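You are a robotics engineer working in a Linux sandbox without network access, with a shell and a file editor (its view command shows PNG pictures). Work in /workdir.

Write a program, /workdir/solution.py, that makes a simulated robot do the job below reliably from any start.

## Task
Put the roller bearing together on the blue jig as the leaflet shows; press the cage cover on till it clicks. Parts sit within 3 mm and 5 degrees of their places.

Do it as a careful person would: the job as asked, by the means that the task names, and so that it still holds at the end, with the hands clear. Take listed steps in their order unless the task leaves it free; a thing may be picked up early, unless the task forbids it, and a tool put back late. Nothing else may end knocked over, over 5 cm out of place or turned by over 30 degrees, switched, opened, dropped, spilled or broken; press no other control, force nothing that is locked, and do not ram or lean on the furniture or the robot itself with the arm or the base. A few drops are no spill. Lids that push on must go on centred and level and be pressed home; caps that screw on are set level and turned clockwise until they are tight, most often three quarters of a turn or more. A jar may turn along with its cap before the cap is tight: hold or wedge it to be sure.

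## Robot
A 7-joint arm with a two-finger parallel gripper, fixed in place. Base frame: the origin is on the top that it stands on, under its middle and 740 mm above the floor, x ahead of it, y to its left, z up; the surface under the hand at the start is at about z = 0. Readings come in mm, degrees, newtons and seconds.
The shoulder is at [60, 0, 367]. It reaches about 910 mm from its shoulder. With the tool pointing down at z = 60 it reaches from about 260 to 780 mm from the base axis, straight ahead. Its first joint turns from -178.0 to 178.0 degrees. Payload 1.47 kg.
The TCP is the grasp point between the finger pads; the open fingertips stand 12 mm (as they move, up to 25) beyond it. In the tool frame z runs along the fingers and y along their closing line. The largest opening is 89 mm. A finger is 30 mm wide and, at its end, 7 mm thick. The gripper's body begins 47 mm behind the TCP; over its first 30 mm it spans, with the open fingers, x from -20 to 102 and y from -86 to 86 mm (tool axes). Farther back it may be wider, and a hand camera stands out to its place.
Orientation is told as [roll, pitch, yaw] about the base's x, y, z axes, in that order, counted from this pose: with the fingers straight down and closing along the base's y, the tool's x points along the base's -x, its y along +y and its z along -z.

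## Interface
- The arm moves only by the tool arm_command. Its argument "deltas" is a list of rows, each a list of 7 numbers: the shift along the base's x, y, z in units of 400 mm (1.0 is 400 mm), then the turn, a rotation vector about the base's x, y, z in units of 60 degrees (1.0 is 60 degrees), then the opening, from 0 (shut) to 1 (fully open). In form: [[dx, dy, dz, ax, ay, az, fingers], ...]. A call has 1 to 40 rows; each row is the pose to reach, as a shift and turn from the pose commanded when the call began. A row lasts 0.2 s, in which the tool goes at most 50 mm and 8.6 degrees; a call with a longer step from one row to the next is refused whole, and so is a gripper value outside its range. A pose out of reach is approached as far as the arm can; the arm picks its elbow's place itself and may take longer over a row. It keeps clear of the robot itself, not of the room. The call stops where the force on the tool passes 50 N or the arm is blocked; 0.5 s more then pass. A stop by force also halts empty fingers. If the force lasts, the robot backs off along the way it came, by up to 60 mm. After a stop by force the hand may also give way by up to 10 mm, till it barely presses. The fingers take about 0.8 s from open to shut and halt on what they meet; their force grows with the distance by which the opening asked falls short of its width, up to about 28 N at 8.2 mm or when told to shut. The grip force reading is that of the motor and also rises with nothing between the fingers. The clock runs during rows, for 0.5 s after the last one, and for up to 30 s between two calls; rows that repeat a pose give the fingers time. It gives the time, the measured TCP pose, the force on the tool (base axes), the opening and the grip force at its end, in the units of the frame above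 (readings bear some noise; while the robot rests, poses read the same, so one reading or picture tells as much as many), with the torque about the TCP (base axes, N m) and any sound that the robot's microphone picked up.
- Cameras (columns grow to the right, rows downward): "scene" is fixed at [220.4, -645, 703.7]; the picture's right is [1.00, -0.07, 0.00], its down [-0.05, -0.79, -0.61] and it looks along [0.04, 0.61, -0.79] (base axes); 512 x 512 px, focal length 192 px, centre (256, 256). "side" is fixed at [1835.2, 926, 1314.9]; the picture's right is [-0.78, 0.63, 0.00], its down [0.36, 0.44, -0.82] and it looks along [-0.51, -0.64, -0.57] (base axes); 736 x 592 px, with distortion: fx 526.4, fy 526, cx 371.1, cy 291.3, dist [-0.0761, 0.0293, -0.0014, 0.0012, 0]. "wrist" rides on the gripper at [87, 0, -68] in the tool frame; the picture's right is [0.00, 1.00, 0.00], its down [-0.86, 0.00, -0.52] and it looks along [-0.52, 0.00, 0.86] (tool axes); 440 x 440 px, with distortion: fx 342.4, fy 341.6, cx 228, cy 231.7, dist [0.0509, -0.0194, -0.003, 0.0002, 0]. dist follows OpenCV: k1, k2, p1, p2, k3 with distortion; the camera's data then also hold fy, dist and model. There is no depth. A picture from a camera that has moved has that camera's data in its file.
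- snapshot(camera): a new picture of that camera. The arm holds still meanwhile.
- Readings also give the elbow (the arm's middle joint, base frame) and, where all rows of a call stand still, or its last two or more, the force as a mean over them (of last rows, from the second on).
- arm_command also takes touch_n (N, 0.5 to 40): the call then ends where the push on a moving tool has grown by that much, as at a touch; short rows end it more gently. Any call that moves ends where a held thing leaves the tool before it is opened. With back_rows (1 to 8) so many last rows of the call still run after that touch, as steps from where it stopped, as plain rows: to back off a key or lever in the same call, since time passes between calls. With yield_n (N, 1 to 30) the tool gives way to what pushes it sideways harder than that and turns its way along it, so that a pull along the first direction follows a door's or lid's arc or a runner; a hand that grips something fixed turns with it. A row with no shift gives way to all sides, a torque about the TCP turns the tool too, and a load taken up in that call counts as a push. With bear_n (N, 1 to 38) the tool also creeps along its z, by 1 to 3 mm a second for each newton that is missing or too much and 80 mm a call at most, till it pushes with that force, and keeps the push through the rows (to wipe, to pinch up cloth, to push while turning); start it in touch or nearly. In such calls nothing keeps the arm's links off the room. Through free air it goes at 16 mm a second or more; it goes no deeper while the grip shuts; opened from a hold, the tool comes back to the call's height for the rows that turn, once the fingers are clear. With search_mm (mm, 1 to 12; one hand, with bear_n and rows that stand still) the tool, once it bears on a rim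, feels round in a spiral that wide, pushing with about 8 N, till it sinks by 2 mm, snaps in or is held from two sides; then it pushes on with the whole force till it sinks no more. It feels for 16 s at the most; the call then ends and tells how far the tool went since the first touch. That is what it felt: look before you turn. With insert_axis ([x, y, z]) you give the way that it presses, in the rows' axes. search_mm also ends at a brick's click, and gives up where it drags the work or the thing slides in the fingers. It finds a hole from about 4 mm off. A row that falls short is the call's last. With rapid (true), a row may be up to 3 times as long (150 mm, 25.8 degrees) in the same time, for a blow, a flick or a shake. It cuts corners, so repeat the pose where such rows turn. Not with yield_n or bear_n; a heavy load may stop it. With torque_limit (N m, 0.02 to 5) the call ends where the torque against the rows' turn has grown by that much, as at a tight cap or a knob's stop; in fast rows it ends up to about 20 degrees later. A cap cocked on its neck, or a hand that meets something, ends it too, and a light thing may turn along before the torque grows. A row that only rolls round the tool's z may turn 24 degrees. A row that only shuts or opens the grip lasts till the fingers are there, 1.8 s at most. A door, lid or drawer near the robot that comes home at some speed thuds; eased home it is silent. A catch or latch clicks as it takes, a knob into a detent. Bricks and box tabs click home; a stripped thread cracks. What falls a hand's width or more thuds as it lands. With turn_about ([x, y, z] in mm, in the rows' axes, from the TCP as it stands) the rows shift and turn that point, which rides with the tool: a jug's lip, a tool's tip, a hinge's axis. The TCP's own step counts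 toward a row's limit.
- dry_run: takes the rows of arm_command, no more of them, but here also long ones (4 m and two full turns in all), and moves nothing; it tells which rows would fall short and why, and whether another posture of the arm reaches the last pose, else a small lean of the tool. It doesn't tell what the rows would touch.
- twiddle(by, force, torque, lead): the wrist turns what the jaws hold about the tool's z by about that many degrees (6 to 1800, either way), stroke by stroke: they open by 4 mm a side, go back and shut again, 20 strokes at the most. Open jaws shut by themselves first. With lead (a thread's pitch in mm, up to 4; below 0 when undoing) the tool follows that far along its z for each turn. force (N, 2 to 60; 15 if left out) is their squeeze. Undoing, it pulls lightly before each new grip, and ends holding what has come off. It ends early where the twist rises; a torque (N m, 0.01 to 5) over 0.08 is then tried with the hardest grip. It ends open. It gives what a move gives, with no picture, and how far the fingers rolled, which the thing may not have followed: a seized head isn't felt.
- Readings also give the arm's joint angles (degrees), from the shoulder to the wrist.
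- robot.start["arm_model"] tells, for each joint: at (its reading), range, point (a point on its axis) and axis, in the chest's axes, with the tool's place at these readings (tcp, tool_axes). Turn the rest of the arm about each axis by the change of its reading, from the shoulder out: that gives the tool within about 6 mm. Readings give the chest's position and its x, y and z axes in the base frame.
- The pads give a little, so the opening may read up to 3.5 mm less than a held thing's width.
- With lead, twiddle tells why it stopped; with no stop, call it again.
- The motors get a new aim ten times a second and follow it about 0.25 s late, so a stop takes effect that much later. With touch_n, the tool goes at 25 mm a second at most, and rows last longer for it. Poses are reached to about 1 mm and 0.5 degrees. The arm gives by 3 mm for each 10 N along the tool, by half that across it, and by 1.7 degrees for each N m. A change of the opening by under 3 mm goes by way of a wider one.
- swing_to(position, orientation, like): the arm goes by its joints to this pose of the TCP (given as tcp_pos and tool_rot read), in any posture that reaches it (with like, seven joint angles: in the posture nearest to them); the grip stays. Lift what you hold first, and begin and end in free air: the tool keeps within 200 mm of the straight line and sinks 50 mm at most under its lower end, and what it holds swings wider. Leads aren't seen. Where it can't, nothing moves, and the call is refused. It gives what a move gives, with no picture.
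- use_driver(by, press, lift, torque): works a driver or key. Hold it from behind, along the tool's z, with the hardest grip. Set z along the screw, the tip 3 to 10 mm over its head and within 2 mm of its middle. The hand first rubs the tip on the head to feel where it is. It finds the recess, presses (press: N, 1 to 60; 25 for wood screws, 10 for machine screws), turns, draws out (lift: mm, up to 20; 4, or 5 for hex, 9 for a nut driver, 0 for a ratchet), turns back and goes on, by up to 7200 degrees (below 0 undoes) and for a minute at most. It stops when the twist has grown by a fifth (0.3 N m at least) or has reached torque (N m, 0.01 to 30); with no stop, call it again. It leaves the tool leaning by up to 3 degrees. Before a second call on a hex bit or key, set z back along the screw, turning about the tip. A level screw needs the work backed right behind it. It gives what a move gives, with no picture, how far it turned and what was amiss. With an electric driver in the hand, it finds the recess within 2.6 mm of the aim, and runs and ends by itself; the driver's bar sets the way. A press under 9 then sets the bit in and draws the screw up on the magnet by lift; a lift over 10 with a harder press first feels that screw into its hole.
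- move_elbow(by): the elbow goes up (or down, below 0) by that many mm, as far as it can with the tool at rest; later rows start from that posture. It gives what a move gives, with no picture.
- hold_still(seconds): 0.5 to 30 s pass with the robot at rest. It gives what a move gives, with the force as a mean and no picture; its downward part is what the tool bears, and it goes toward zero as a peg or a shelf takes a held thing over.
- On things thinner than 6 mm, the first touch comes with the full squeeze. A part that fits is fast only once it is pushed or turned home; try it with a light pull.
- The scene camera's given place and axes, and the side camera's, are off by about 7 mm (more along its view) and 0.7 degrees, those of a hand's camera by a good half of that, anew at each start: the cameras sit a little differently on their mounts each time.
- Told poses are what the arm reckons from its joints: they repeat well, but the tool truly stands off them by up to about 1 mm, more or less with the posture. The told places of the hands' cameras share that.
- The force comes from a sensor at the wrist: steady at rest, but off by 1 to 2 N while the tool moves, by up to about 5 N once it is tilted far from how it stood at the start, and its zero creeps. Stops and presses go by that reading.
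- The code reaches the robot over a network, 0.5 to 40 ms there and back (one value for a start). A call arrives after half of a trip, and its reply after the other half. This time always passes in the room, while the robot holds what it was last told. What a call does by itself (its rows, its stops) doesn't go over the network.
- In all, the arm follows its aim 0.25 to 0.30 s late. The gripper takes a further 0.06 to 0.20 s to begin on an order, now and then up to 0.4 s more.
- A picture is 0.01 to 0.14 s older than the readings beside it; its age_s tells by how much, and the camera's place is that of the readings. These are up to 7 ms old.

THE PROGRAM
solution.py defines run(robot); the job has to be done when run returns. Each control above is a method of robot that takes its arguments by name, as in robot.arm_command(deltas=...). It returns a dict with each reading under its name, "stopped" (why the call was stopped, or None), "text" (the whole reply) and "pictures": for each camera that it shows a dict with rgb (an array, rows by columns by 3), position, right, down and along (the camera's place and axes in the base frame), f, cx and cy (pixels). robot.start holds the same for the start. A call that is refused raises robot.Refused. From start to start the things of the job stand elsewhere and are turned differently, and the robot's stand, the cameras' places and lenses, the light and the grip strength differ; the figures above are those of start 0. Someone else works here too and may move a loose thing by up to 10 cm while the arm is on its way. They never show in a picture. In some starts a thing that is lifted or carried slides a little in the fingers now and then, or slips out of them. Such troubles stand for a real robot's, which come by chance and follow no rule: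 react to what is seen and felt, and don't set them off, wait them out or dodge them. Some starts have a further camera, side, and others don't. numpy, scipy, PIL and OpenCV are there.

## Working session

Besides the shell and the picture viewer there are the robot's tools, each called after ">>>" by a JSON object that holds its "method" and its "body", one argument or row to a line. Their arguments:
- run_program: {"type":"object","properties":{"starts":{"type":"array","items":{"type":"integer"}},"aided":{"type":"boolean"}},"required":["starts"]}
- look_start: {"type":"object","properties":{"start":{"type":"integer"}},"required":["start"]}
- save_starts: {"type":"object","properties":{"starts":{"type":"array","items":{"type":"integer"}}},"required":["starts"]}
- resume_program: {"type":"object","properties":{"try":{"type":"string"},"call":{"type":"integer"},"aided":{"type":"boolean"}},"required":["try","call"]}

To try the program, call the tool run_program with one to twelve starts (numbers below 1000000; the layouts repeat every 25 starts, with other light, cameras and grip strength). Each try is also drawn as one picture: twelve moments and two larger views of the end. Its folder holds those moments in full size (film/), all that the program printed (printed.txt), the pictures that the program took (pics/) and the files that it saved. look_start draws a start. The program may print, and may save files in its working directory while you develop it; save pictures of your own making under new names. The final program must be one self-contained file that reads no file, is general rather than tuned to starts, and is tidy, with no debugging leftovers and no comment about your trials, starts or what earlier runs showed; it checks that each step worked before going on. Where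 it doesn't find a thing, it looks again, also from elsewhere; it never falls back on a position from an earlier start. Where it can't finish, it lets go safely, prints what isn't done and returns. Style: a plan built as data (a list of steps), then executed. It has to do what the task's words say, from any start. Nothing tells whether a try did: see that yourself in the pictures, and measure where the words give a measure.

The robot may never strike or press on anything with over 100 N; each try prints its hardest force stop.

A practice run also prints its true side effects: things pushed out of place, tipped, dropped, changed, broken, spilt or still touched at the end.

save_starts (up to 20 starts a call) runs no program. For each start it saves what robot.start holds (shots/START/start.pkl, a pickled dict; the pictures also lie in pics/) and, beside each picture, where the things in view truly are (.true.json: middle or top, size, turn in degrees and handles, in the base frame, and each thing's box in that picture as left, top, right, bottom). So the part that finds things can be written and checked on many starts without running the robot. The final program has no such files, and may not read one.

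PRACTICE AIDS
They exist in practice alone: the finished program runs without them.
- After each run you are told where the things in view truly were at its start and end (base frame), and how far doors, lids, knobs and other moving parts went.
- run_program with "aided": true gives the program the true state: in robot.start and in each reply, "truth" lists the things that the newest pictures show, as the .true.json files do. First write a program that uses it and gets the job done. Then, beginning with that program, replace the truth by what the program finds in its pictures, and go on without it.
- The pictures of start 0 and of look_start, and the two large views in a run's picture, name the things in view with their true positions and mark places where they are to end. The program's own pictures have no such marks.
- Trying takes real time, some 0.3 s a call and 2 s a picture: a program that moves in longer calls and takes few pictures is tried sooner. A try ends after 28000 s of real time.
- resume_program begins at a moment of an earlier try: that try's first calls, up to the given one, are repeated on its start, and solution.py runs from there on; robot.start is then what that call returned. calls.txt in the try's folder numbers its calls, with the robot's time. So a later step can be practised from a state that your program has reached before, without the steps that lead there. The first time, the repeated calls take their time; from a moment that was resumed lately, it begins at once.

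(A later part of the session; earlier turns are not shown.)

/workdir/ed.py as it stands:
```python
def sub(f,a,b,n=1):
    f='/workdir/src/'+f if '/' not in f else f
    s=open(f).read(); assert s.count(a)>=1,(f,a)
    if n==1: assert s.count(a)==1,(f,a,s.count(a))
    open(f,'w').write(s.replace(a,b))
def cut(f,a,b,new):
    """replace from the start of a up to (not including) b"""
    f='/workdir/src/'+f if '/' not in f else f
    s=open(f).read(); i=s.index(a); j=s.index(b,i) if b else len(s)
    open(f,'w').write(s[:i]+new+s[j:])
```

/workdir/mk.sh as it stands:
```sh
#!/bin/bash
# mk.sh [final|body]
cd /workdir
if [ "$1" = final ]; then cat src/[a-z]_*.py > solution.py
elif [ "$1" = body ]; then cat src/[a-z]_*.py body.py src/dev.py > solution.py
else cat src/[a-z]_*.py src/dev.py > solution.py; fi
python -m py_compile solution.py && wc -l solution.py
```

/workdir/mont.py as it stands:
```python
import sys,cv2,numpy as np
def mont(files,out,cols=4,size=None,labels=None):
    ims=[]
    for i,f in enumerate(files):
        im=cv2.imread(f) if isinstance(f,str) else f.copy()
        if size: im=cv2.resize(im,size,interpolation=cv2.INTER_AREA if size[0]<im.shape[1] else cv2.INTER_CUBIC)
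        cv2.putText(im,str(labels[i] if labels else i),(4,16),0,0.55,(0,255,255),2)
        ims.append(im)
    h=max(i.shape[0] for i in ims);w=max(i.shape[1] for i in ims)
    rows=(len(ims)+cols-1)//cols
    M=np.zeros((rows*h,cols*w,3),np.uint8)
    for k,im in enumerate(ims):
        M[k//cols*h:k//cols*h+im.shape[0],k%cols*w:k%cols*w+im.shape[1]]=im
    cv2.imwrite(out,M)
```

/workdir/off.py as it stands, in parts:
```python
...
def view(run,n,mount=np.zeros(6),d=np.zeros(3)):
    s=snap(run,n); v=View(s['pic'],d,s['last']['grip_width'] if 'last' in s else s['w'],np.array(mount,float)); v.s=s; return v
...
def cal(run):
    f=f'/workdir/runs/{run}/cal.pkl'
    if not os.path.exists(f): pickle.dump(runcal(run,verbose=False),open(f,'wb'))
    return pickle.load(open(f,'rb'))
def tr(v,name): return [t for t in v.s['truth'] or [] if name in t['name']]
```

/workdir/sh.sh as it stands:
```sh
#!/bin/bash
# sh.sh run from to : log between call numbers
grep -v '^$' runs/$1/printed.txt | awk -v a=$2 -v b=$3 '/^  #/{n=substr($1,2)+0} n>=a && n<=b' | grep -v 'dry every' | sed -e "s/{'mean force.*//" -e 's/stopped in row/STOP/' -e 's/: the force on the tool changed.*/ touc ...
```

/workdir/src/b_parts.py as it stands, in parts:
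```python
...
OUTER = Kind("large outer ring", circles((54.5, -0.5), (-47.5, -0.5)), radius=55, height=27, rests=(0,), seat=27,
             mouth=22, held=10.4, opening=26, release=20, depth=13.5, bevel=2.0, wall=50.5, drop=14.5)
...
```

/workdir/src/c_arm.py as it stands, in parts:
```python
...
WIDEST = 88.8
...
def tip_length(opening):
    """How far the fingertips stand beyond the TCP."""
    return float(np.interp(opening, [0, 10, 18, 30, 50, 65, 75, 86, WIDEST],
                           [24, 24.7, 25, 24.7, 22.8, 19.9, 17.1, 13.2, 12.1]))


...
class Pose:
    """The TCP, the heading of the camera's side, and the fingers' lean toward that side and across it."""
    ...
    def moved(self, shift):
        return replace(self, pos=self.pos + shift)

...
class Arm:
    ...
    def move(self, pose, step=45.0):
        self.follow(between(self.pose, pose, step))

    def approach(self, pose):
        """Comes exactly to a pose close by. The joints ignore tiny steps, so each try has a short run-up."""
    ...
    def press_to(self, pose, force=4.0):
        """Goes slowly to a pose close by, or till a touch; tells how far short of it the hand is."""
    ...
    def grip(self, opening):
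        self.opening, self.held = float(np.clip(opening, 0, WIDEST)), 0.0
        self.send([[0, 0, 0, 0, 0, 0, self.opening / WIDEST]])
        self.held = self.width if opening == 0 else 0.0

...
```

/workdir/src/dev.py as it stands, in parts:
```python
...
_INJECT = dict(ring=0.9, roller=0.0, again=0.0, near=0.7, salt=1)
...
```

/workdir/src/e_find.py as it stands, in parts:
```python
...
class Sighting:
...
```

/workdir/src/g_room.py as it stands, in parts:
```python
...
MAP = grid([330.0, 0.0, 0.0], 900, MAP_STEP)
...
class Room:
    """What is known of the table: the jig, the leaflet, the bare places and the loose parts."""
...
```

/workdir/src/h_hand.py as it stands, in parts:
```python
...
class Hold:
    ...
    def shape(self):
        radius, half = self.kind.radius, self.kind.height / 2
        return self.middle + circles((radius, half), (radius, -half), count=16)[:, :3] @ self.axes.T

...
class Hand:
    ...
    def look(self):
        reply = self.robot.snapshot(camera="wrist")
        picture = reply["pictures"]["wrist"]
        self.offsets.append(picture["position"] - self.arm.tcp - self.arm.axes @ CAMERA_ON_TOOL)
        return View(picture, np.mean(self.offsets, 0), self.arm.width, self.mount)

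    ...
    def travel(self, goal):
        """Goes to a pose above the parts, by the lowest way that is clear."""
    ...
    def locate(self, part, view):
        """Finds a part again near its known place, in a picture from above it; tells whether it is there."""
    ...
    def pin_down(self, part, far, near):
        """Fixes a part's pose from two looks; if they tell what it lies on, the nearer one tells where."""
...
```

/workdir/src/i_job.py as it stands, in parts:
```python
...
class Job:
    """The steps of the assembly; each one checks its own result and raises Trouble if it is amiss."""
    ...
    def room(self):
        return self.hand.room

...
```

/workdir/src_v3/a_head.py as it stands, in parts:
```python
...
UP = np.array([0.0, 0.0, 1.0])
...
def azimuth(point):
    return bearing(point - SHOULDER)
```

```bash
cd /workdir && ./sh.sh 023_start307 480 600 190 | grep -v "^  #[0-9]* [0-9]* *t" | head -60; ./sh.sh 023_start307 476 486 190;  ./sh.sh 023_start300 600 660 190 | grep -v "^  #[0-9]* [0-9]* *t" | head -40
```

```text
lower the outer ring over the rollers: the part slipped out of the fingers
  #484 snap 103
   seated large outer ring [-0.23  0.73  0.  ] 0.42
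  #488 snap 104
  #491 snap 105
  #494 snap 106
   askew large outer ring (array([806.4, -46.7,  24.8,   0. ,  -0. ,   0. ]), 1.0)
  #499 snap 107
  #501 snap 108
   pin large outer ring 0.71 27.6 [ 0. -0.] 0.99
  #505 8 {'touch_n': 4.0} t575.6 [756.8 -48.1 39.2] [-0.1 0.0 90.1] F[0.1 0.0 -0.3] w25.9 g0.1 J[-1 71 -5 53 6 56 84]  
lower the outer ring over the rollers: the part slipped out of the fingers
  #511 snap 109
   seated large outer ring [ 0.74 -0.57  0.  ] 0.43
  #515 snap 110
  #518 snap 111
  #521 snap 112
   askew large outer ring (array([809.2, -42.2,  23.9,   0. ,  -0. ,   0. ]), 1.0)
  #526 snap 113
  #528 snap 114
   pin large outer ring 2.29 27.6 [ 2.9 -0. ] 0.93
  #530 8 {'touch_n': 4.0} t602.1 [759.9 -50.5 35.0] [-1.1 15.2 104.4] F[0.2 0.0 -0.2] w25.9 g0.1 J[7 69 -12 62 -4 46 81]  
  #537 13 {'touch_n': 4.0} t614.5 [344.0 -379.6 39.3] [-0.1 18.0 119.8] F[0.1 0.3 -4.3] w10.8 g20.0 J[-46 34 -9 139 -15 -11 23] STOP 11 touch
  #544 snap 115
  #546 snap 116
   pin large outer ring 0.24 27.6 [0. 0.] 0.96
  #548 8 {'touch_n': 4.0} t627.3 [426.0 -325.4 38.6] [-0.1 0.2 134.9] F[0.4 0.0 0.0] w25.6 g0.1 J[-51 36 8 122 -12 22 12]  
lower the outer ring over the rollers: the part slipped out of the fingers
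  #554 snap 117
   seated large outer ring [1.62 0.89 0.  ] 0.44
  #558 snap 118
  #561 snap 119
  #564 snap 120
   askew large outer ring (array([ 389.1, -362.4,   24.4,   -0. ,    0. ,    0. ]), 1.0)
  #569 snap 121
  #571 snap 122
   pin large outer ring 0.7 27.6 [-0.  0.] 0.95
  #573 8 {'touch_n': 4.0} t652.7 [403.5 -411.2 39.3] [0.2 -0.1 -165.1] F[0.0 -0.2 -0.2] w26.4 g0.1 J[-39 42 -11 111 15 28 -76]  
lower the outer ring over the rollers: the part slipped out of the fingers
  #579 snap 123
   seated large outer ring [-0.78 -1.68  0.  ] 0.44
  #583 snap 124
  #586 snap 125
  #589 snap 126
   askew large outer ring (array([ 391.1, -366.6,   24.3,   -0. ,   -0. ,    0. ]), 1.0)
  #594 snap 127
  #596 snap 128
   pin large outer ring 0.18 27.6 [ 0. -0.] 1.0
  #600 8 {'touch_n': 4.0} t681.8 [441.8 -367.6 38.1] [0.1 -0.2 90.1] F[-0.1 -0.1 -0.2] w25.6 g0.0 J[-38 41 -6 112 8 27 40]  
  #476 4  t542.9 [761.4 -75.6 55.5] [0.3 -0.1 120.2] F[0.0 -0.2 -0.1] w25.6 g0.1 J[-6 72 1 48 -1 60 54]  
  #477 4  t544.2 [762.0 -74.9 55.3] [0.1 0.1 119.9] F[0.1 0.3 0.1] w25.6 g0.0 J[-6 72 1 48 -1 60 54]  
  #478 8 {'touch_n': 4.0} t546.4 [762.6 -75.0 39.1] [0.0 0.1 119.9] F[0.4 -0.1 0.2] w25.6 g0.0 J[-6 75 1 46 -1 59 54]  
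  #479 1  t547.6 [762.4 -74.8 39.1] [0.0 0.1 120.0] F[0.9 1.5 -0.1] w10.3 g19.9 J[-6 74 1 46 -1 59 54]  
  #480 7  t549.7 [763.4 -75.3 102.8] [-0.7 0.0 120.0] F[-0.1 0.5 -0.7] w0.0 g16.6 J[-7 66 1 51 0 62 54] STOP 7: the held thing left the tool; the commanded pose is  
lower the outer ring over the rollers: the part slipped out of the fingers
  #481 1  t550.9 [763.3 -75.4 102.2] [-0.7 0.0 120.0] F[0.2 -0.3 -0.2] w7.9 g0.1 J[-7 66 1 51 0 62 54]  
  #483 10  t553.5 [479.5 -156.5 156.7] [-0.3 0.1 119.9] F[-0.1 -0.3 0.3] w7.9 g0.1 J[-18 12 -3 134 1 34 39]  
  #484 snap 103
   seated large outer ring [-0.23  0.73  0.  ] 0.42
  #485 1  t555.0 [479.6 -156.4 156.4] [-0.3 0.1 120.0] F[0.2 -0.2 0.1] w88.8 g0.2 J[-18 12 -3 133 1 34 39]  
  #601 snap 117
   askew ribbed inner ring (array([471.9, -75.6,  18.5,  -0. ,  -0. ,   0. ]), 1.0)
  #606 snap 118
  #608 snap 119
   pin ribbed inner ring 0.18 22.5 [-0.  0.] 1.0
  #612 4 {'touch_n': 4.0} t727.4 [471.5 -75.4 38.1] [0.1 0.0 149.7] F[-0.5 -0.1 0.2] w76.4 g0.2 J[-13 28 2 138 -4 14 23]  
lower the inner ring between the rollers: the part slipped out of the fingers
  #620 snap 120
   seated ribbed inner ring [-0.17 -0.87  0.  ] 0.7
  #624 snap 121
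  #627 snap 122
  #630 snap 123
   askew ribbed inner ring (array([ 4.85e+02, -1.00e-01,  6.84e+01,  9.30e+00,  1.44e+01,  0.00e+00]), 0.65)
  #635 snap 124
  #637 snap 125
   pin ribbed inner ring -0.48 22.5 [-0.  0.] 1.0
  #641 4 {'touch_n': 4.0} t757.2 [479.0 -20.7 38.4] [0.1 0.0 -164.8] F[-0.4 0.1 -0.1] w75.6 g0.1 J[2 29 -4 138 8 14 -24]  
  #646 snap 126
   hold ribbed inner ring [-0.1   0.12  0.  ] 0.96
  #650 4 {'touch_n': 5} t768.4 [500.1 132.1 77.3] [0.0 0.0 179.9] F[-0.1 -0.2 -2.6] w64.8 g27.7 J[22 26 -5 130 6 24 13]  
  #651 7 {'touch_n': 7} t770.3 [501.7 133.2 65.4] [0.1 0.0 179.9] F[-2.3 -0.6 3.0] w64.8 g28.0 J[22 28 -5 130 6 22 13]  
   short -0.1
  #656 snap 127
   seated ribbed inner ring [-0.18 -0.18  0.  ] 0.96
== press the cage cover on
  #658 dry would fall short: row 4 (row 4: joint 4 at its end (1 is at the shoulder); short by 29.0 mm and 0.0 degrees; another posture of the arm reaches the last pose)
  #659 dry would fall short: row 2 (row 2: the arm would meet the robot's body; short by 21.0 mm and 0.0 degrees; another posture of the arm reaches the last pose)
  #660 dry would fall short: row 6 (row 6: joint 4 at its end (1 is at the shoulder); short by 29.0 mm and 0.0 degrees; another posture of the arm reaches the last pose)
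```

```bash
cd /workdir && for r in runs/02[23]_*; do echo "-- $r"; grep -v '^$' $r/printed.txt | awk '/^== lower the outer/{p=1} /^== make sure that the outer/{p=0} p' | grep -E "w(9|10|11|12)\.[0-9] g|slipped|hold|w0.0" | sed -e 's/J\[.*\] //' -e "s/{'mean.*//" -e 's/arm_c //' | cut -c1-130 | head -${N:-9}; done 2>&1 | head -120
```

```text
-- runs/022_start226
-- runs/022_start227
  #516 1  t597.1 [626.8 481.2 38.7] [-0.2 9.9 -120.1] F[1.5 0.1 0.2] w10.5 g27.8  
  #517 7  t599.0 [622.5 474.7 96.6] [0.0 9.9 -120.0] F[0.1 0.6 -4.7] w10.5 g28.3  
  #520 16  t602.8 [545.5 -29.4 101.7] [0.2 10.0 -179.9] F[-0.2 0.4 -5.3] w10.5 g27.8  
  #521 5  t604.4 [546.0 -29.3 60.7] [0.2 10.0 -179.8] F[0.0 0.2 -5.1] w10.5 g28.3  
  #522 13 {'touch_n': 4.0} t607.1 [546.0 -28.8 38.9] [0.2 10.0 -179.8] F[-0.4 0.4 -5.3] w10.5 g27.8 stopped in row 11: the force o
  #535 1  t621.4 [537.5 -126.8 39.1] [-0.3 0.1 165.3] F[0.6 0.8 0.2] w10.5 g27.5  
  #536 7  t623.3 [537.2 -127.4 97.3] [0.3 0.0 165.3] F[-0.3 0.3 -5.2] w10.5 g27.9  
  #538 7  t625.2 [542.9 65.1 98.0] [0.0 0.3 -158.3] F[-0.5 0.2 -5.1] w10.5 g27.7  
   hold large outer ring [0.34 0.39 0.  ] 0.9
-- runs/022_start229
  #396 1  t445.1 [596.0 399.4 38.6] [-0.1 -0.1 -150.1] F[0.0 1.2 -0.1] w10.4 g28.0  
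  #397 7  t447.0 [595.7 398.7 96.2] [0.2 -0.2 -150.0] F[0.1 0.7 -5.8] w10.4 g27.5  
  #399 9  t450.2 [523.0 133.9 97.2] [-0.1 -0.4 179.7] F[0.1 0.5 -5.6] w10.4 g27.7  
   hold large outer ring [ 0.74  0.52 -0.01] 0.76
  #401 4  t451.5 [522.2 134.4 85.0] [-0.2 -0.2 179.7] F[0.1 0.8 -5.7] w10.4 g28.1  
  #402 4  t452.9 [522.1 133.9 86.3] [-0.2 -0.2 179.7] F[0.2 0.6 -5.8] w10.4 g27.9  
  #403 4  t454.2 [523.1 134.2 86.0] [-0.2 -0.2 179.7] F[0.1 0.6 -5.8] w10.4 g27.5  
  #404 4 {'touch_n': 5} t455.6 [522.9 134.0 77.2] [0.3 -0.1 -179.8] F[0.5 1.1 -5.8] w10.4 g27.7  
  #405 2 {'touch_n': 7} t456.5 [523.0 133.9 75.3] [0.2 -0.1 -179.8] F[0.7 1.3 -5.6] w10.4 g27.9  
-- runs/022_start231
  #395 1  t455.8 [676.9 327.9 40.0] [0.0 -0.1 179.9] F[1.2 1.2 0.0] w10.5 g28.2  
  #396 7  t457.8 [675.4 327.6 96.4] [0.1 0.0 -179.9] F[0.1 1.0 -5.7] w10.5 g28.5  
  #398 8  t459.9 [486.0 225.5 97.9] [-0.2 0.1 -134.8] F[0.1 1.1 -5.4] w10.5 g28.2  
   hold large outer ring [ 0.22  0.92 -0.  ] 0.87
  #400 4  t461.3 [485.6 225.9 87.3] [-0.3 0.1 -134.9] F[0.4 0.9 -5.6] w10.5 g28.3  
  #401 4 {'touch_n': 5} t462.6 [486.1 226.5 78.7] [0.2 0.1 -134.9] F[0.4 0.8 -5.1] w10.5 g27.5  
  #402 2 {'touch_n': 7} t463.5 [486.0 226.1 76.1] [0.2 0.1 -134.9] F[0.3 0.8 -5.4] w10.5 g27.3  
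-- runs/022_start233
  #409 1  t470.6 [573.1 416.5 38.5] [0.0 -0.2 -149.8] F[0.1 0.2 0.1] w10.4 g22.0  
  #410 7  t472.5 [573.1 416.2 95.9] [0.0 -0.1 -149.8] F[-0.3 0.3 -5.2] w10.8 g22.2  
  #412 10  t475.1 [486.2 128.0 97.1] [0.1 -0.2 -179.7] F[-0.6 0.2 -5.1] w10.8 g22.1  
   hold large outer ring [ 0.59 -0.79 -0.  ] 0.56
  #414 4  t476.4 [485.4 127.5 86.1] [0.1 -0.2 -179.6] F[-0.6 0.5 -5.4] w10.8 g22.1  
  #415 4  t477.8 [485.8 127.6 85.1] [0.1 -0.2 -179.6] F[-0.8 0.0 -5.2] w10.8 g21.7  
  #416 4 {'touch_n': 5} t479.1 [486.4 127.4 77.7] [-0.2 0.0 -180.0] F[0.3 0.1 -5.4] w10.8 g21.7  
  #417 2 {'touch_n': 7} t480.1 [486.5 127.8 75.0] [-0.2 -0.1 -180.0] F[-0.1 -0.1 -5.1] w10.8 g22.3  
-- runs/022_start234
  #484 1  t565.9 [408.4 104.9 38.6] [-0.3 0.1 -165.1] F[0.5 -1.5 -0.3] w9.9 g28.1  
  #485 7  t567.8 [407.9 104.8 96.7] [0.1 0.1 -165.0] F[0.2 -1.3 -5.7] w9.9 g28.2  
  #487 11  t570.6 [295.1 414.0 97.1] [-0.2 0.0 -135.3] F[0.1 -1.4 -5.6] w10.3 g28.5  
   hold large outer ring [ 0.34  0.24 -0.  ] 0.9
  #489 4  t572.0 [295.2 414.0 85.9] [-0.2 0.0 -135.4] F[0.0 -1.3 -5.6] w10.3 g28.1  
  #490 4 {'touch_n': 5} t573.4 [295.5 414.1 77.8] [-0.2 0.0 -135.4] F[-0.1 -0.8 -5.6] w10.3 g27.8  
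  #491 2 {'touch_n': 7} t574.4 [295.1 414.1 75.1] [-0.2 0.0 -135.4] F[0.1 -0.1 -6.0] w10.3 g28.0  
-- runs/022_start235
  #396 1  t457.5 [511.4 537.0 39.0] [0.0 -0.1 -134.7] F[-0.1 0.6 0.7] w10.4 g27.7  
  #397 7  t459.7 [511.8 536.2 95.8] [0.0 -0.1 -135.2] F[0.4 -0.1 -5.3] w10.4 g27.7  
  #399 12  t462.7 [383.2 182.0 98.1] [0.1 -0.1 -134.9] F[0.1 0.0 -5.2] w10.4 g28.4  
   hold large outer ring [0.35 0.52 0.  ] 0.93
  #401 4  t464.1 [382.5 182.1 86.0] [0.1 -0.1 -134.9] F[0.0 0.1 -5.0] w10.4 g27.8  
  #402 4  t465.5 [382.7 182.4 86.4] [0.0 -0.1 -134.9] F[0.1 0.0 -4.9] w10.4 g28.0  
  #403 4 {'touch_n': 5} t466.9 [382.7 183.1 77.6] [0.0 -0.1 -134.9] F[-0.3 1.1 -5.1] w10.4 g27.9  
  #404 2 {'touch_n': 7} t467.9 [382.9 183.0 75.8] [-0.1 -0.1 -134.9] F[-0.2 1.0 -4.7] w10.4 g28.4  
-- runs/022_start237
  #480 1  t555.9 [453.6 -685.1 37.0] [-0.1 25.9 119.9] F[-1.9 2.0 5.2] w10.3 g23.9  
  #481 7  t557.9 [442.6 -665.2 94.0] [-0.3 25.8 119.8] F[0.1 0.1 -4.7] w10.3 g23.8  
  #484 10  t560.8 [179.1 -503.5 100.4] [0.3 26.0 100.2] F[0.1 0.1 -4.5] w10.8 g24.0  
  #485 5  t562.5 [179.0 -502.6 59.1] [0.3 26.0 100.2] F[0.1 -0.1 -4.6] w10.8 g23.6  
  #486 13 {'touch_n': 4.0} t565.5 [178.6 -502.5 36.9] [0.3 26.0 100.2] F[-0.1 -0.1 -4.6] w10.8 g23.7 stopped in row 12: the force 
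  #498 1  t578.2 [82.0 -513.9 39.1] [0.1 0.0 85.0] F[0.7 -0.1 1.1] w10.1 g23.4  
  #499 7  t580.1 [81.6 -512.9 95.9] [0.2 -0.1 85.1] F[0.2 0.1 -4.4] w10.3 g23.8  
  #501 8  t582.3 [225.0 -386.3 97.8] [0.1 0.1 134.9] F[0.1 0.0 -4.7] w10.3 g23.9  
   hold large outer ring [1.4  0.73 0.  ] 0.66
-- runs/022_start238
-- runs/022_start241
  #444 1  t522.2 [403.7 202.6 39.1] [0.0 0.2 -150.3] F[0.4 0.7 0.6] w10.5 g28.0  
  #445 7  t524.3 [402.7 202.7 96.9] [0.0 -0.1 -150.0] F[-0.4 0.4 -5.1] w10.5 g27.0  
  #447 12  t528.1 [159.7 500.1 97.5] [0.1 0.2 -90.2] F[-0.4 0.6 -4.8] w10.5 g27.3  
   hold large outer ring [ 0.29 -0.27  0.  ] 0.8
  #449 4  t529.5 [160.1 499.6 86.3] [0.2 0.3 -90.1] F[0.4 1.1 -4.2] w10.7 g27.4  
  #450 4  t530.9 [159.1 499.9 86.2] [-0.2 0.1 -90.2] F[1.2 0.3 -5.0] w10.5 g28.8  
  #451 4  t532.2 [159.1 500.3 86.0] [0.0 0.3 -90.2] F[0.5 0.4 -4.8] w10.5 g27.9  
  #452 4 {'touch_n': 5} t534.4 [158.9 500.5 78.0] [0.0 0.2 -90.3] F[2.4 0.2 -4.9] w10.5 g28.1  
  #453 2 {'touch_n': 7} t535.4 [158.8 500.7 76.3] [0.3 0.1 -90.3] F[1.8 -0.7 -4.0] w10.5 g27.8  
-- runs/022_start246
  #439 1  t502.4 [761.0 -84.4 38.7] [0.0 0.0 -165.1] F[0.3 -0.2 0.0] w10.5 g27.6  
  #440 7  t504.4 [760.0 -83.9 95.5] [-0.2 0.0 -165.1] F[0.0 0.2 -5.5] w10.5 g27.2  
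  #442 10  t507.1 [485.9 -204.6 96.6] [-0.1 0.3 135.0] F[0.2 0.1 -5.5] w10.5 g28.2  
   hold large outer ring [ 1.23 -0.53  0.01] 0.8
  #444 4  t508.4 [484.3 -204.0 85.3] [-0.1 0.3 135.1] F[0.1 0.1 -5.3] w10.5 g28.0  
  #445 4  t509.8 [484.8 -204.1 85.5] [0.1 -0.1 135.1] F[0.1 0.0 -5.4] w10.5 g28.1  
  #446 4  t511.1 [485.2 -204.9 85.8] [0.1 -0.1 135.1] F[0.0 0.0 -5.4] w10.5 g27.9  
  #447 4 {'touch_n': 5} t512.5 [485.6 -204.3 78.0] [0.1 -0.1 135.1] F[0.0 -0.1 -5.4] w10.5 g27.8  
  #448 2 {'touch_n': 7} t513.4 [485.0 -205.2 75.6] [0.1 -0.1 135.1] F[0.0 0.1 -5.4] w10.5 g27.7  
-- runs/023_start300
-- runs/023_start303
  #458 1  t532.7 [664.2 365.5 38.4] [0.0 -0.1 134.9] F[0.3 -0.1 -0.1] w10.5 g27.9  
  #459 7  t535.4 [664.4 366.6 96.2] [0.3 0.0 135.0] F[0.0 0.2 -5.7] w10.5 g27.7  
  #462 13  t539.8 [532.1 254.7 97.1] [0.1 -0.1 -172.5] F[0.1 0.3 -0.3] w0.0 g22.5 injected 
lower the outer ring over the rollers: the part slipped out of the fingers
  #488 1  t564.9 [575.5 288.1 38.3] [-0.1 0.0 -149.9] F[0.2 0.9 -0.4] w10.5 g27.6  
  #489 7  t566.8 [575.3 287.2 96.2] [0.1 -0.1 -149.9] F[0.0 -0.1 -5.6] w10.5 g28.3  
  #491 6  t568.7 [436.2 175.1 96.8] [0.0 0.3 -135.0] F[0.5 0.2 -6.0] w10.5 g27.7  
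   hold large outer ring [ 0.04  0.34 -0.  ] 0.9
  #493 4  t570.1 [435.6 174.2 85.6] [-0.1 0.3 -135.0] F[0.1 0.0 -5.6] w10.5 g28.1  
-- runs/023_start305
  #546 1  t628.7 [599.6 499.4 38.8] [0.0 9.8 -165.0] F[0.6 1.2 0.3] w10.8 g27.3  
  #548 7  t632.8 [592.2 497.2 96.2] [0.1 10.0 -164.9] F[0.4 0.0 0.2] w0.0 g22.6 injected 
lower the outer ring over the rollers: the part slipped out of the fingers
  #574 1  t660.4 [580.4 478.7 38.6] [-0.1 0.1 164.9] F[-0.5 -0.3 0.2] w9.9 g28.5  
  #575 7  t663.2 [580.2 478.6 96.1] [0.0 -0.4 165.0] F[-0.4 0.1 -5.5] w10.3 g27.6  
  #577 10  t665.7 [525.2 184.0 97.3] [0.1 0.4 -135.2] F[0.1 0.1 -5.2] w10.3 g27.4  
   hold large outer ring [0.83 0.65 0.01] 0.76
  #579 4  t667.1 [523.9 183.4 86.1] [-0.1 0.2 -135.3] F[0.2 0.1 -5.3] w10.3 g27.8  
  #580 4  t668.4 [524.0 183.6 85.8] [0.0 -0.2 -135.3] F[0.1 0.0 -5.4] w10.3 g27.7  
-- runs/023_start307
  #479 1  t547.6 [762.4 -74.8 39.1] [0.0 0.1 120.0] F[0.9 1.5 -0.1] w10.3 g19.9  
  #480 7  t549.7 [763.4 -75.3 102.8] [-0.7 0.0 120.0] F[-0.1 0.5 -0.7] w0.0 g16.6 stopped in row 7: the held thing left the tool; 
lower the outer ring over the rollers: the part slipped out of the fingers
  #506 1  t576.7 [757.2 -47.3 39.1] [-0.1 0.0 89.6] F[-0.1 1.7 0.3] w10.0 g19.8  
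  #507 7  t578.9 [758.8 -47.9 102.2] [-0.5 0.1 89.6] F[0.3 0.0 -0.6] w0.0 g16.8 stopped in row 7: the held thing left the tool; th
lower the outer ring over the rollers: the part slipped out of the fingers
  #531 1  t603.5 [759.9 -50.6 35.3] [-0.7 15.2 104.6] F[0.3 0.7 1.3] w11.2 g19.4  
  #532 7  t606.2 [755.2 -37.6 97.1] [-0.5 15.1 104.6] F[0.4 0.1 -5.5] w12.0 g19.8  
  #535 16  t610.2 [344.6 -380.2 100.8] [0.0 18.2 119.9] F[0.6 0.2 -5.4] w12.0 g19.5  
-- runs/023_start311
  #602 4  t683.9 [520.8 136.7 156.8] [-0.7 0.0 -163.3] F[-0.2 0.3 0.1] w0.0 g22.5  
  #605 7  t685.9 [444.2 114.0 349.5] [-0.9 0.0 -163.2] F[-0.2 0.4 0.2] w0.0 g23.0  
```

```bash
cd /workdir && ./sh.sh 023_start307 503 508 190; ./sh.sh 023_start307 529 552 190;  ./sh.sh 023_start307 572 576 190; ./sh.sh 023_start307 598 616 190
```

```text
  #503 4  t572.1 [756.3 -47.8 54.7] [-0.1 0.0 90.1] F[0.2 0.2 -0.1] w25.9 g0.1 J[-1 69 -5 54 6 57 84]  
  #504 4  t573.4 [756.6 -47.8 54.9] [-0.1 0.0 90.1] F[0.4 -0.2 0.0] w25.9 g0.1 J[-1 69 -5 54 6 57 84]  
  #505 8 {'touch_n': 4.0} t575.6 [756.8 -48.1 39.2] [-0.1 0.0 90.1] F[0.1 0.0 -0.3] w25.9 g0.1 J[-1 71 -5 53 6 56 84]  
  #506 1  t576.7 [757.2 -47.3 39.1] [-0.1 0.0 89.6] F[-0.1 1.7 0.3] w10.0 g19.8 J[-1 71 -5 53 6 56 84]  
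  #507 7  t578.9 [758.8 -47.9 102.2] [-0.5 0.1 89.6] F[0.3 0.0 -0.6] w0.0 g16.8 J[-1 64 -6 56 6 60 84] STOP 7: the held thing left the tool; the commanded pose is  
lower the outer ring over the rollers: the part slipped out of the fingers
  #508 1  t579.8 [758.8 -47.9 101.7] [-0.5 0.1 89.6] F[0.2 0.0 0.3] w7.9 g0.1 J[-1 64 -6 56 6 60 84]  
  #529 4  t599.9 [758.3 -47.1 51.3] [-0.8 14.9 105.0] F[0.4 -0.1 -0.1] w25.9 g0.0 J[7 66 -12 64 -4 47 80]  
  #530 8 {'touch_n': 4.0} t602.1 [759.9 -50.5 35.0] [-1.1 15.2 104.4] F[0.2 0.0 -0.2] w25.9 g0.1 J[7 69 -12 62 -4 46 81]  
  #531 1  t603.5 [759.9 -50.6 35.3] [-0.7 15.2 104.6] F[0.3 0.7 1.3] w11.2 g19.4 J[7 69 -12 61 -4 46 81]  
  #532 7  t606.2 [755.2 -37.6 97.1] [-0.5 15.1 104.6] F[0.4 0.1 -5.5] w12.0 g19.8 J[9 60 -13 66 -4 50 81]  
  #535 16  t610.2 [344.6 -380.2 100.8] [0.0 18.2 119.9] F[0.6 0.2 -5.4] w12.0 g19.5 J[-49 22 -6 142 -16 -2 22]  
  #536 5  t611.8 [344.4 -380.0 59.4] [0.0 18.2 119.8] F[0.2 0.3 -5.6] w12.0 g19.7 J[-46 30 -9 140 -15 -8 23]  
  #537 13 {'touch_n': 4.0} t614.5 [344.0 -379.6 39.3] [-0.1 18.0 119.8] F[0.1 0.3 -4.3] w10.8 g20.0 J[-46 34 -9 139 -15 -11 23] STOP 11 touch
  #538 1  t615.8 [344.1 -379.8 39.3] [-0.1 18.0 119.8] F[0.1 -0.3 -0.1] w19.6 g0.1 J[-46 34 -9 139 -15 -11 22]  
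  #539 6  t617.6 [338.8 -369.8 85.4] [-0.1 18.0 119.8] F[0.2 -0.3 -0.1] w19.6 g0.0 J[-47 24 -8 144 -16 -5 22]  
  #540 1  t618.5 [338.7 -369.8 85.3] [-0.1 18.0 119.8] F[-0.1 -0.1 -0.1] w25.6 g0.0 J[-47 24 -8 144 -16 -5 22]  
  #543 5  t622.1 [426.5 -324.2 143.4] [-0.1 0.2 134.9] F[0.0 0.0 -0.3] w25.6 g0.1 J[-55 21 13 124 -8 36 9]  
  #544 snap 115
  #545 4  t623.7 [425.7 -325.6 68.4] [-0.1 0.2 134.9] F[0.2 -0.4 0.1] w25.6 g0.1 J[-52 32 10 123 -11 26 12]  
  #546 snap 116
   pin large outer ring 0.24 27.6 [0. 0.] 0.96
  #547 4  t625.1 [425.8 -325.5 55.0] [-0.1 0.2 134.9] F[0.3 -0.3 0.0] w25.6 g0.2 J[-51 34 9 123 -12 24 12]  
  #548 8 {'touch_n': 4.0} t627.3 [426.0 -325.4 38.6] [-0.1 0.2 134.9] F[0.4 0.0 0.0] w25.6 g0.1 J[-51 36 8 122 -12 22 12]  
  #549 1  t628.4 [425.5 -325.9 38.7] [0.0 0.2 134.9] F[-1.1 -1.4 0.3] w10.3 g19.0 J[-51 36 8 122 -12 22 12]  
  #550 7  t630.6 [426.4 -326.0 98.1] [0.0 0.1 135.0] F[-0.4 -0.2 -0.1] w0.0 g16.1 J[-52 27 10 124 -9 30 10] STOP 7: the held thing left the tool; the commanded pose is  
lower the outer ring over the rollers: the part slipped out of the fingers
  #551 1  t631.5 [426.5 -326.0 98.1] [0.0 0.1 135.0] F[0.0 -0.1 -0.2] w7.9 g0.2 J[-52 27 10 124 -10 30 10]  
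  #572 4  t650.6 [403.4 -411.6 55.6] [0.2 0.0 -165.1] F[0.2 0.1 -0.5] w26.4 g0.0 J[-38 40 -12 112 15 30 -75]  
  #573 8 {'touch_n': 4.0} t652.7 [403.5 -411.2 39.3] [0.2 -0.1 -165.1] F[0.0 -0.2 -0.2] w26.4 g0.1 J[-39 42 -11 111 15 28 -76]  
  #574 1  t653.9 [403.1 -411.0 39.2] [0.1 -0.1 -165.1] F[-1.0 1.1 0.2] w10.0 g20.0 J[-39 42 -11 111 15 28 -76]  
  #575 7  t656.0 [404.5 -412.4 100.6] [0.2 -0.1 -165.1] F[0.2 -0.5 0.1] w0.0 g15.4 J[-37 34 -14 112 13 35 -74] STOP 7: the held thing left the tool; the commanded pose is  
lower the outer ring over the rollers: the part slipped out of the fingers
  #576 1  t657.4 [403.9 -412.3 100.1] [0.2 -0.1 -165.1] F[0.1 -0.3 -0.6] w7.9 g0.0 J[-37 34 -14 113 13 35 -74]  
  #598 4  t678.3 [441.8 -367.1 55.4] [0.0 -0.2 90.1] F[-0.1 0.1 -0.2] w25.6 g0.0 J[-38 38 -6 113 8 29 41]  
  #599 4  t679.6 [441.7 -367.3 55.7] [0.0 -0.2 90.1] F[-0.1 -0.1 -0.1] w25.6 g0.1 J[-38 38 -6 113 8 29 41]  
  #600 8 {'touch_n': 4.0} t681.8 [441.8 -367.6 38.1] [0.1 -0.2 90.1] F[-0.1 -0.1 -0.2] w25.6 g0.0 J[-38 41 -6 112 8 27 40]  
  #601 1  t682.9 [441.3 -367.7 38.2] [0.1 -0.2 89.6] F[-1.7 0.1 0.0] w10.0 g20.1 J[-38 41 -6 112 8 28 41]  
  #602 7  t684.9 [441.4 -367.6 95.4] [-0.1 0.0 89.6] F[0.0 0.0 -5.8] w10.8 g20.0 J[-37 33 -7 114 7 33 41]  
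  #604 8  t687.9 [535.4 -155.6 97.8] [-0.3 -0.5 134.6] F[0.3 0.1 -5.5] w10.8 g20.1 J[-24 28 6 121 -4 31 30]  
  #605 snap 129
   hold large outer ring [ 1.16  0.02 -0.01] 0.56
  #606 4  t689.2 [534.6 -155.2 85.7] [0.0 -0.2 134.6] F[0.0 -0.7 -4.7] w10.3 g19.8 J[-23 30 5 121 -5 29 31]  
  #607 4 {'touch_n': 5} t690.6 [534.7 -155.7 77.6] [-0.2 -0.3 134.6] F[-0.3 -1.0 -5.7] w10.3 g20.0 J[-23 31 5 121 -5 28 30]  
  #608 2 {'touch_n': 7} t691.6 [534.9 -155.6 75.0] [-0.2 -0.3 134.6] F[0.0 -0.8 -5.7] w10.3 g19.8 J[-23 32 5 121 -5 28 30]  
   short 0.22
  #609 1  t692.5 [534.9 -155.4 75.4] [-0.2 -0.3 135.1] F[0.1 -0.6 -0.3] w19.9 g0.1 J[-23 31 5 121 -5 28 30]  
  #610 4  t693.9 [534.8 -155.3 83.2] [-0.2 -0.3 135.1] F[0.0 -0.4 -0.3] w19.9 g0.1 J[-23 30 5 121 -5 29 30]  
  #612 4  t695.3 [470.9 -162.7 157.5] [-0.2 -0.3 135.1] F[-0.3 -0.2 0.0] w19.9 g0.0 J[-28 12 6 134 -2 34 24]  
  #613 snap 130
   seated large outer ring [0.39 0.14 0.  ] 0.97
== make sure that the outer ring is down
  #614 1  t696.5 [471.2 -162.7 157.6] [-0.2 -0.3 135.1] F[-0.1 -0.1 -0.4] w0.0 g16.1 J[-28 12 6 134 -2 34 24]  
  #616 16  t700.2 [548.9 -212.0 94.0] [-0.3 -0.3 -113.3] F[0.3 0.0 -0.5] w0.0 g15.8 J[-44 36 21 112 -21 36 -75]  
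```

```bash
cd /workdir && grep -il "inside\|expand\|spread" *.py src_v1/* runs/0{0,1}*/solution.py 2>/dev/null | head -20; ls runs/001* | head; for r in runs/0[012]*; do g=$(grep -o "w[1-8][0-9]\.[0-9] g[12][0-9]\.[0-9]" $r/printed.txt 2>/dev/null | sed 's/.* g//' | sort -n | awk '{a[NR]=$1} END{if(NR>3)print a[int(NR/2)]}'); [ -n "$g" ] && echo -n "${r#*start}:$g "; done; cat body.py | head -60
```

```text
solution.py
src_v1/e_find.py
src_v1/f_fit.py
runs/015_start0/solution.py
runs/015_start1/solution.py
runs/015_start17/solution.py
runs/016_start1/solution.py
runs/017_start0/solution.py
runs/017_start1/solution.py
runs/017_start17/solution.py
runs/017_start3/solution.py
runs/017_start5/solution.py
runs/017_start6/solution.py
runs/018_start6/solution.py
runs/019_start31/solution.py
runs/019_start56/solution.py
runs/019_start6/solution.py
runs/019_start81/solution.py
0:27.8 1:27.6 17:22.8 0:27.9 1:27.9 17:22.9 3:22.8 5:27.8 6:27.7 6:27.9 31:27.9 56:23.9 6:27.9 81:27.9 10:27.7 11:25.8 131:23.8 156:27.8 2:21.8 31:27.7 4:27.7 56:23.8 6:27.7 7:27.7 8:27.6 9:27.7 200:27.9 206:27.8 214:27.8 220:27.8 226:19.8 227:27.8 229:27.8 231:27.8 233:21.8 234:27.8 235:27.8 237:23.9 238:27.5 241:27.8 246:27.7 300:27.8 303:27.8 305:27.8 307:19.9 311:27.8 314:25.8 def _body(robot):
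    job=Job(robot); job.survey(); job.measure_jig(); job.list_parts(); hand=job.hand; a=job.arm; room=job.room
    rng=np.random.default_rng(int(room.jig[0]*100))
    parts=[p for p in room.parts if p.kind is ROLLER and 290<apart(p.top,SHOULDER)<700]
    for k,p in enumerate(parts[:6]):
        try:
            if not hand.take(p): continue
            places=room.free_places(12,rng.uniform([200,-300,0],[700,500,0]))
            pl=places[int(rng.integers(len(places)))]
            yaw=azimuth(pl)+rng.uniform(-40,40)
            hand.travel(Pose(at(pl,100),yaw,0)); hand.travel(Pose(at(pl,70),yaw,58)); 
            P=Pose(at(pl,70),yaw,58); P=P.moved(UP*(2-P.fingers(30)[:,2].min())); a.move(P,10)
            hand.let_go(); hand.travel(Pose(at(pl,100),yaw,0))
            room.space[map_cell(grid(pl,60,5))]=0
        except Trouble as e:
            print('T',e); hand.hold=None; a.grip(30); hand.withdraw()
    vs=hand.overview(); print('OVERVIEW END')
    T={}
    for i in range(3):
        hand.travel(outward(-50+50*i,400,350,15))
        for t in robot.snapshot(camera='wrist')['truth']:
            if 'roller' in t['name'] and t['tilt']>30: T[tuple(t['centre'])]=t
    for t in T.values():
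        c=np.array(t['centre'],float)
        try:
            job.look_again(c); a.grip(30)
            for rep in range(2):
                part=Sighting(np.r_[c[:2],17.5,0,0,0],1,ROLLER)
                opts=[(y,l,0) for y in rng.uniform(0,360,5) for l in ((-18,) if rep else (0,10,26))]
                i=hand.best_pose([grasp_pose(part,*o) for o in opts],30,part)
                if i is None: continue
                hand.travel(grasp_pose(part,*opts[i]).back(LOOK)); hand.look()
                a.move(grasp_pose(part,*opts[i]).back(HOVER+4),25); hand.look(); print('PAIR',t); hand.withdraw()
        except Trouble as e: print('T',e)ls: cannot access 'runs/001*': No such file or directory
```

```bash
cd /workdir && sed -n '536,545p' runs/023_start307/calls.txt | cut -c1-150; python - <<'EOF'
from off import *
print(repr(cal('023_start307')))
print(tr(view('023_start307',115),'outer'))
EOF
cat > body.py <<'EOF'
def _job(robot, d, jig, mount, tc):
    job = Job(robot); hand = job.hand
    hand.offsets = [np.array(d)] * 30; hand.mount = np.array(mount)
    hand.room = room = Room(np.array(jig), np.float32(tc))
    room.front, room.facing = np.array([5000., 0, 0]), 180
    room.space = np.full(MAP.shape[:2], 500.); room.clutter = np.zeros(MAP.shape[:2])
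    job.cage = room.jig + [0, 0, 22, 0, 0, 0]
    return job
EOF
python - <<'EOF'
from off import *
c=cal('023_start307')
open('body.py','a').write(f'_CAL={[np.round(x,4).tolist() for x in c]}\n')
EOF
cat >> body.py <<'EOF'
def _body(robot):
    _INJECT.update(ring=0)
    job = _job(robot, *_CAL); hand, arm, room = job.hand, job.arm, job.room
    part = Sighting(np.array([389.1, -362.4, 27.6, 0, 0, 0]), 1, OUTER)
    arm.grip(60)
    yaw = azimuth(part.top)
    hand.travel(Pose(part.top + UP * 120, yaw)); far = hand.look(); print(hand.locate(part, far))
    arm.move(Pose(part.top + UP * 50, yaw)); print(hand.pin_down(part, far, hand.look()))
    for depth in (7, 10):
        arm.grip(66)
        g = Pose(part.top + UP * (tip_length(76) - depth), yaw)
        arm.approach(g.moved(UP * (depth + 5))); arm.press_to(g)
        arm.grip(WIDEST); robot.hold_still(seconds=0.6)
        arm.move(g.moved(UP * 12), 6); hand.look()
        arm.move(g.moved(UP * 30), 10); hand.look(); robot.hold_still(seconds=3)
        arm.move(g.moved(UP * 30 + [60, 0, 0]), 36); arm.move(g.moved(UP * 30), 36); hand.look()
        arm.move(g.moved(UP * 6), 10); arm.press_to(g.moved(-UP)); arm.grip(66); arm.move(g.moved(UP * 30), 10)
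EOF
./mk.sh body
```

```text
536 611.8 s arm_command
537 614.5 s arm_command
538 615.8 s arm_command
539 617.6 s arm_command
540 618.5 s arm_command
541 619.8 s dry_run
542 619.8 s dry_run
543 622.1 s arm_command
544 622.1 s snapshot
545 623.7 s arm_command
(array([-0.22, -0.77,  0.46]), array([ 499.63, -190.58,   22.6 ,    0.  ,    0.  ,   -0.01]), array([-0.27, -0.36,  3.82,  0.32,  0.5 , -0.46]), array([-0.36, -0.14], dtype=float32))
[{'name': 'large outer ring', 'centre': [391.0, -361.0, 14.0], 'size': [110.0, 110.0, 27.0], 'yaw': 56.0, 'tilt': 0, 'foot_top_z': [0.0, 27.0]}]
1455 solution.py
```

>>> {"method": "resume_program", "body": {
  "try": "023_start307",
  "call": 540,
  "aided": true
}}

```text
start 307: the program ran to its end; ended at 619 s after 0 calls; force stops 0; side effects: none; picture: runs/024_start307/film.png
truly, at the start (base frame, mm): flat steel ring middle [682.0, -287.0, 21.0], turned 22.0 degrees; pronged cage middle [377.0, -52.0, 11.0], turned -162.0 degrees; ribbed inner ring middle [601.0, -64.0, 11.0], turned 105.0 degrees; large outer ring middle [805.0, -49.0, 14.0], turned 44.0 degrees; bearing roller middle [251.0, -173.0, 13.0], turned 73.0 degrees; bearing roller middle [261.0, -24.0, 9.0], turned -61.0 degrees; bearing roller middle [376.0, -457.0, 9.0], turned -166.0 degrees; bearing roller middle [181.0, -172.0, 13.0], turned 78.0 degrees; bearing roller middle [505.0, -343.0, 9.0], turned -3.0 degrees; bearing roller middle [322.0, -314.0, 9.0], turned -159.0 degrees; bearing roller middle [485.0, -78.0, 9.0], turned 168.0 degrees; bearing roller middle [472.0, -396.0, 9.0], turned 142.0 degrees; cage cover middle [789.0, -243.0, 20.0], turned 22.0 degrees; leaflet middle [485.0, 129.0, 133.0], turned -3.0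 degrees
truly, at the end (base frame, mm): flat steel ring middle [500.0, -190.0, 25.0], turned 9.0 degrees; pronged cage middle [501.0, -191.0, 33.0], turned -179.0 degrees; ribbed inner ring middle [500.0, -191.0, 38.0], turned 61.0 degrees; large outer ring middle [391.0, -361.0, 14.0], turned 56.0 degrees; bearing roller middle [527.0, -164.0, 36.0], turned 59.0 degrees; bearing roller middle [500.0, -153.0, 36.0], turned -46.0 degrees; bearing roller middle [501.0, -228.0, 36.0], turned -105.0 degrees; bearing roller middle [537.0, -191.0, 36.0], turned 34.0 degrees; bearing roller middle [463.0, -192.0, 36.0], turned -62.0 degrees; bearing roller middle [473.0, -165.0, 36.0], turned -78.0 degrees; bearing roller middle [527.0, -217.0, 36.0], turned -146.0 degrees; bearing roller middle [474.0, -218.0, 36.0], turned 148.0 degrees; cage cover middle [501.0, -191.0, 47.0], turned 97.0 degrees; shallow tray middle [262.0, -196.0, 6.0], turned 4.0 degrees; ring rest middle [743.0, -262.0, 9.0], turned 22.0 degrees
```

```bash
cd /workdir && grep -v '^$' runs/024_start307/printed.txt | tail -20 | cut -c1-200
```

```text
EXCEPTION Traceback (most recent call last):
  File "solution.py", line 1451, in run
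    (_body if '_body' in globals() else _real_run)(_Spy(robot))
                                                   ~~~~^^^^^^^
  File "solution.py", line 1394, in __init__
    s._rng = np.random.default_rng([_INJECT['salt'], int(robot.start['pictures']['wrist']['rgb'].sum())])
                                                         ~~~~~~~~~~~~~~~~~~~~~~~^^^^^^^^^
KeyError: 'wrist'
cpu 0.0
```

```bash
cd /workdir && python - <<'EOF'
from ed import *
sub('dev.py',"int(robot.start['pictures']['wrist']['rgb'].sum())]","int(sum(p['rgb'].sum() for p in robot.start['pictures'].values())), int(robot.start['t'])]")
EOF
./mk.sh body
```

```text
1455 solution.py
```

>>> {"method": "resume_program", "body": {
  "try": "023_start307",
  "call": 540,
  "aided": true
}}

```text
start 307: the program ran to its end; ended at 665 s after 42 calls; force stops 0; side effects: none; picture: runs/025_start307/film.png
truly, at the start (base frame, mm): flat steel ring middle [682.0, -287.0, 21.0], turned 22.0 degrees; pronged cage middle [377.0, -52.0, 11.0], turned -162.0 degrees; ribbed inner ring middle [601.0, -64.0, 11.0], turned 105.0 degrees; large outer ring middle [805.0, -49.0, 14.0], turned 44.0 degrees; bearing roller middle [251.0, -173.0, 13.0], turned 73.0 degrees; bearing roller middle [261.0, -24.0, 9.0], turned -61.0 degrees; bearing roller middle [376.0, -457.0, 9.0], turned -166.0 degrees; bearing roller middle [181.0, -172.0, 13.0], turned 78.0 degrees; bearing roller middle [505.0, -343.0, 9.0], turned -3.0 degrees; bearing roller middle [322.0, -314.0, 9.0], turned -159.0 degrees; bearing roller middle [485.0, -78.0, 9.0], turned 168.0 degrees; bearing roller middle [472.0, -396.0, 9.0], turned 142.0 degrees; cage cover middle [789.0, -243.0, 20.0], turned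 22.0 degrees; leaflet middle [485.0, 129.0, 133.0], turned -3.0 degrees
truly, at the end (base frame, mm): pronged cage middle [501.0, -191.0, 33.0], turned -179.0 degrees; large outer ring middle [374.0, -376.0, 14.0], turned 53.0 degrees; bearing roller middle [463.0, -192.0, 36.0], turned -62.0 degrees; shallow tray middle [262.0, -196.0, 6.0], turned 4.0 degrees; ring rest middle [743.0, -262.0, 9.0], turned 22.0 degrees
```

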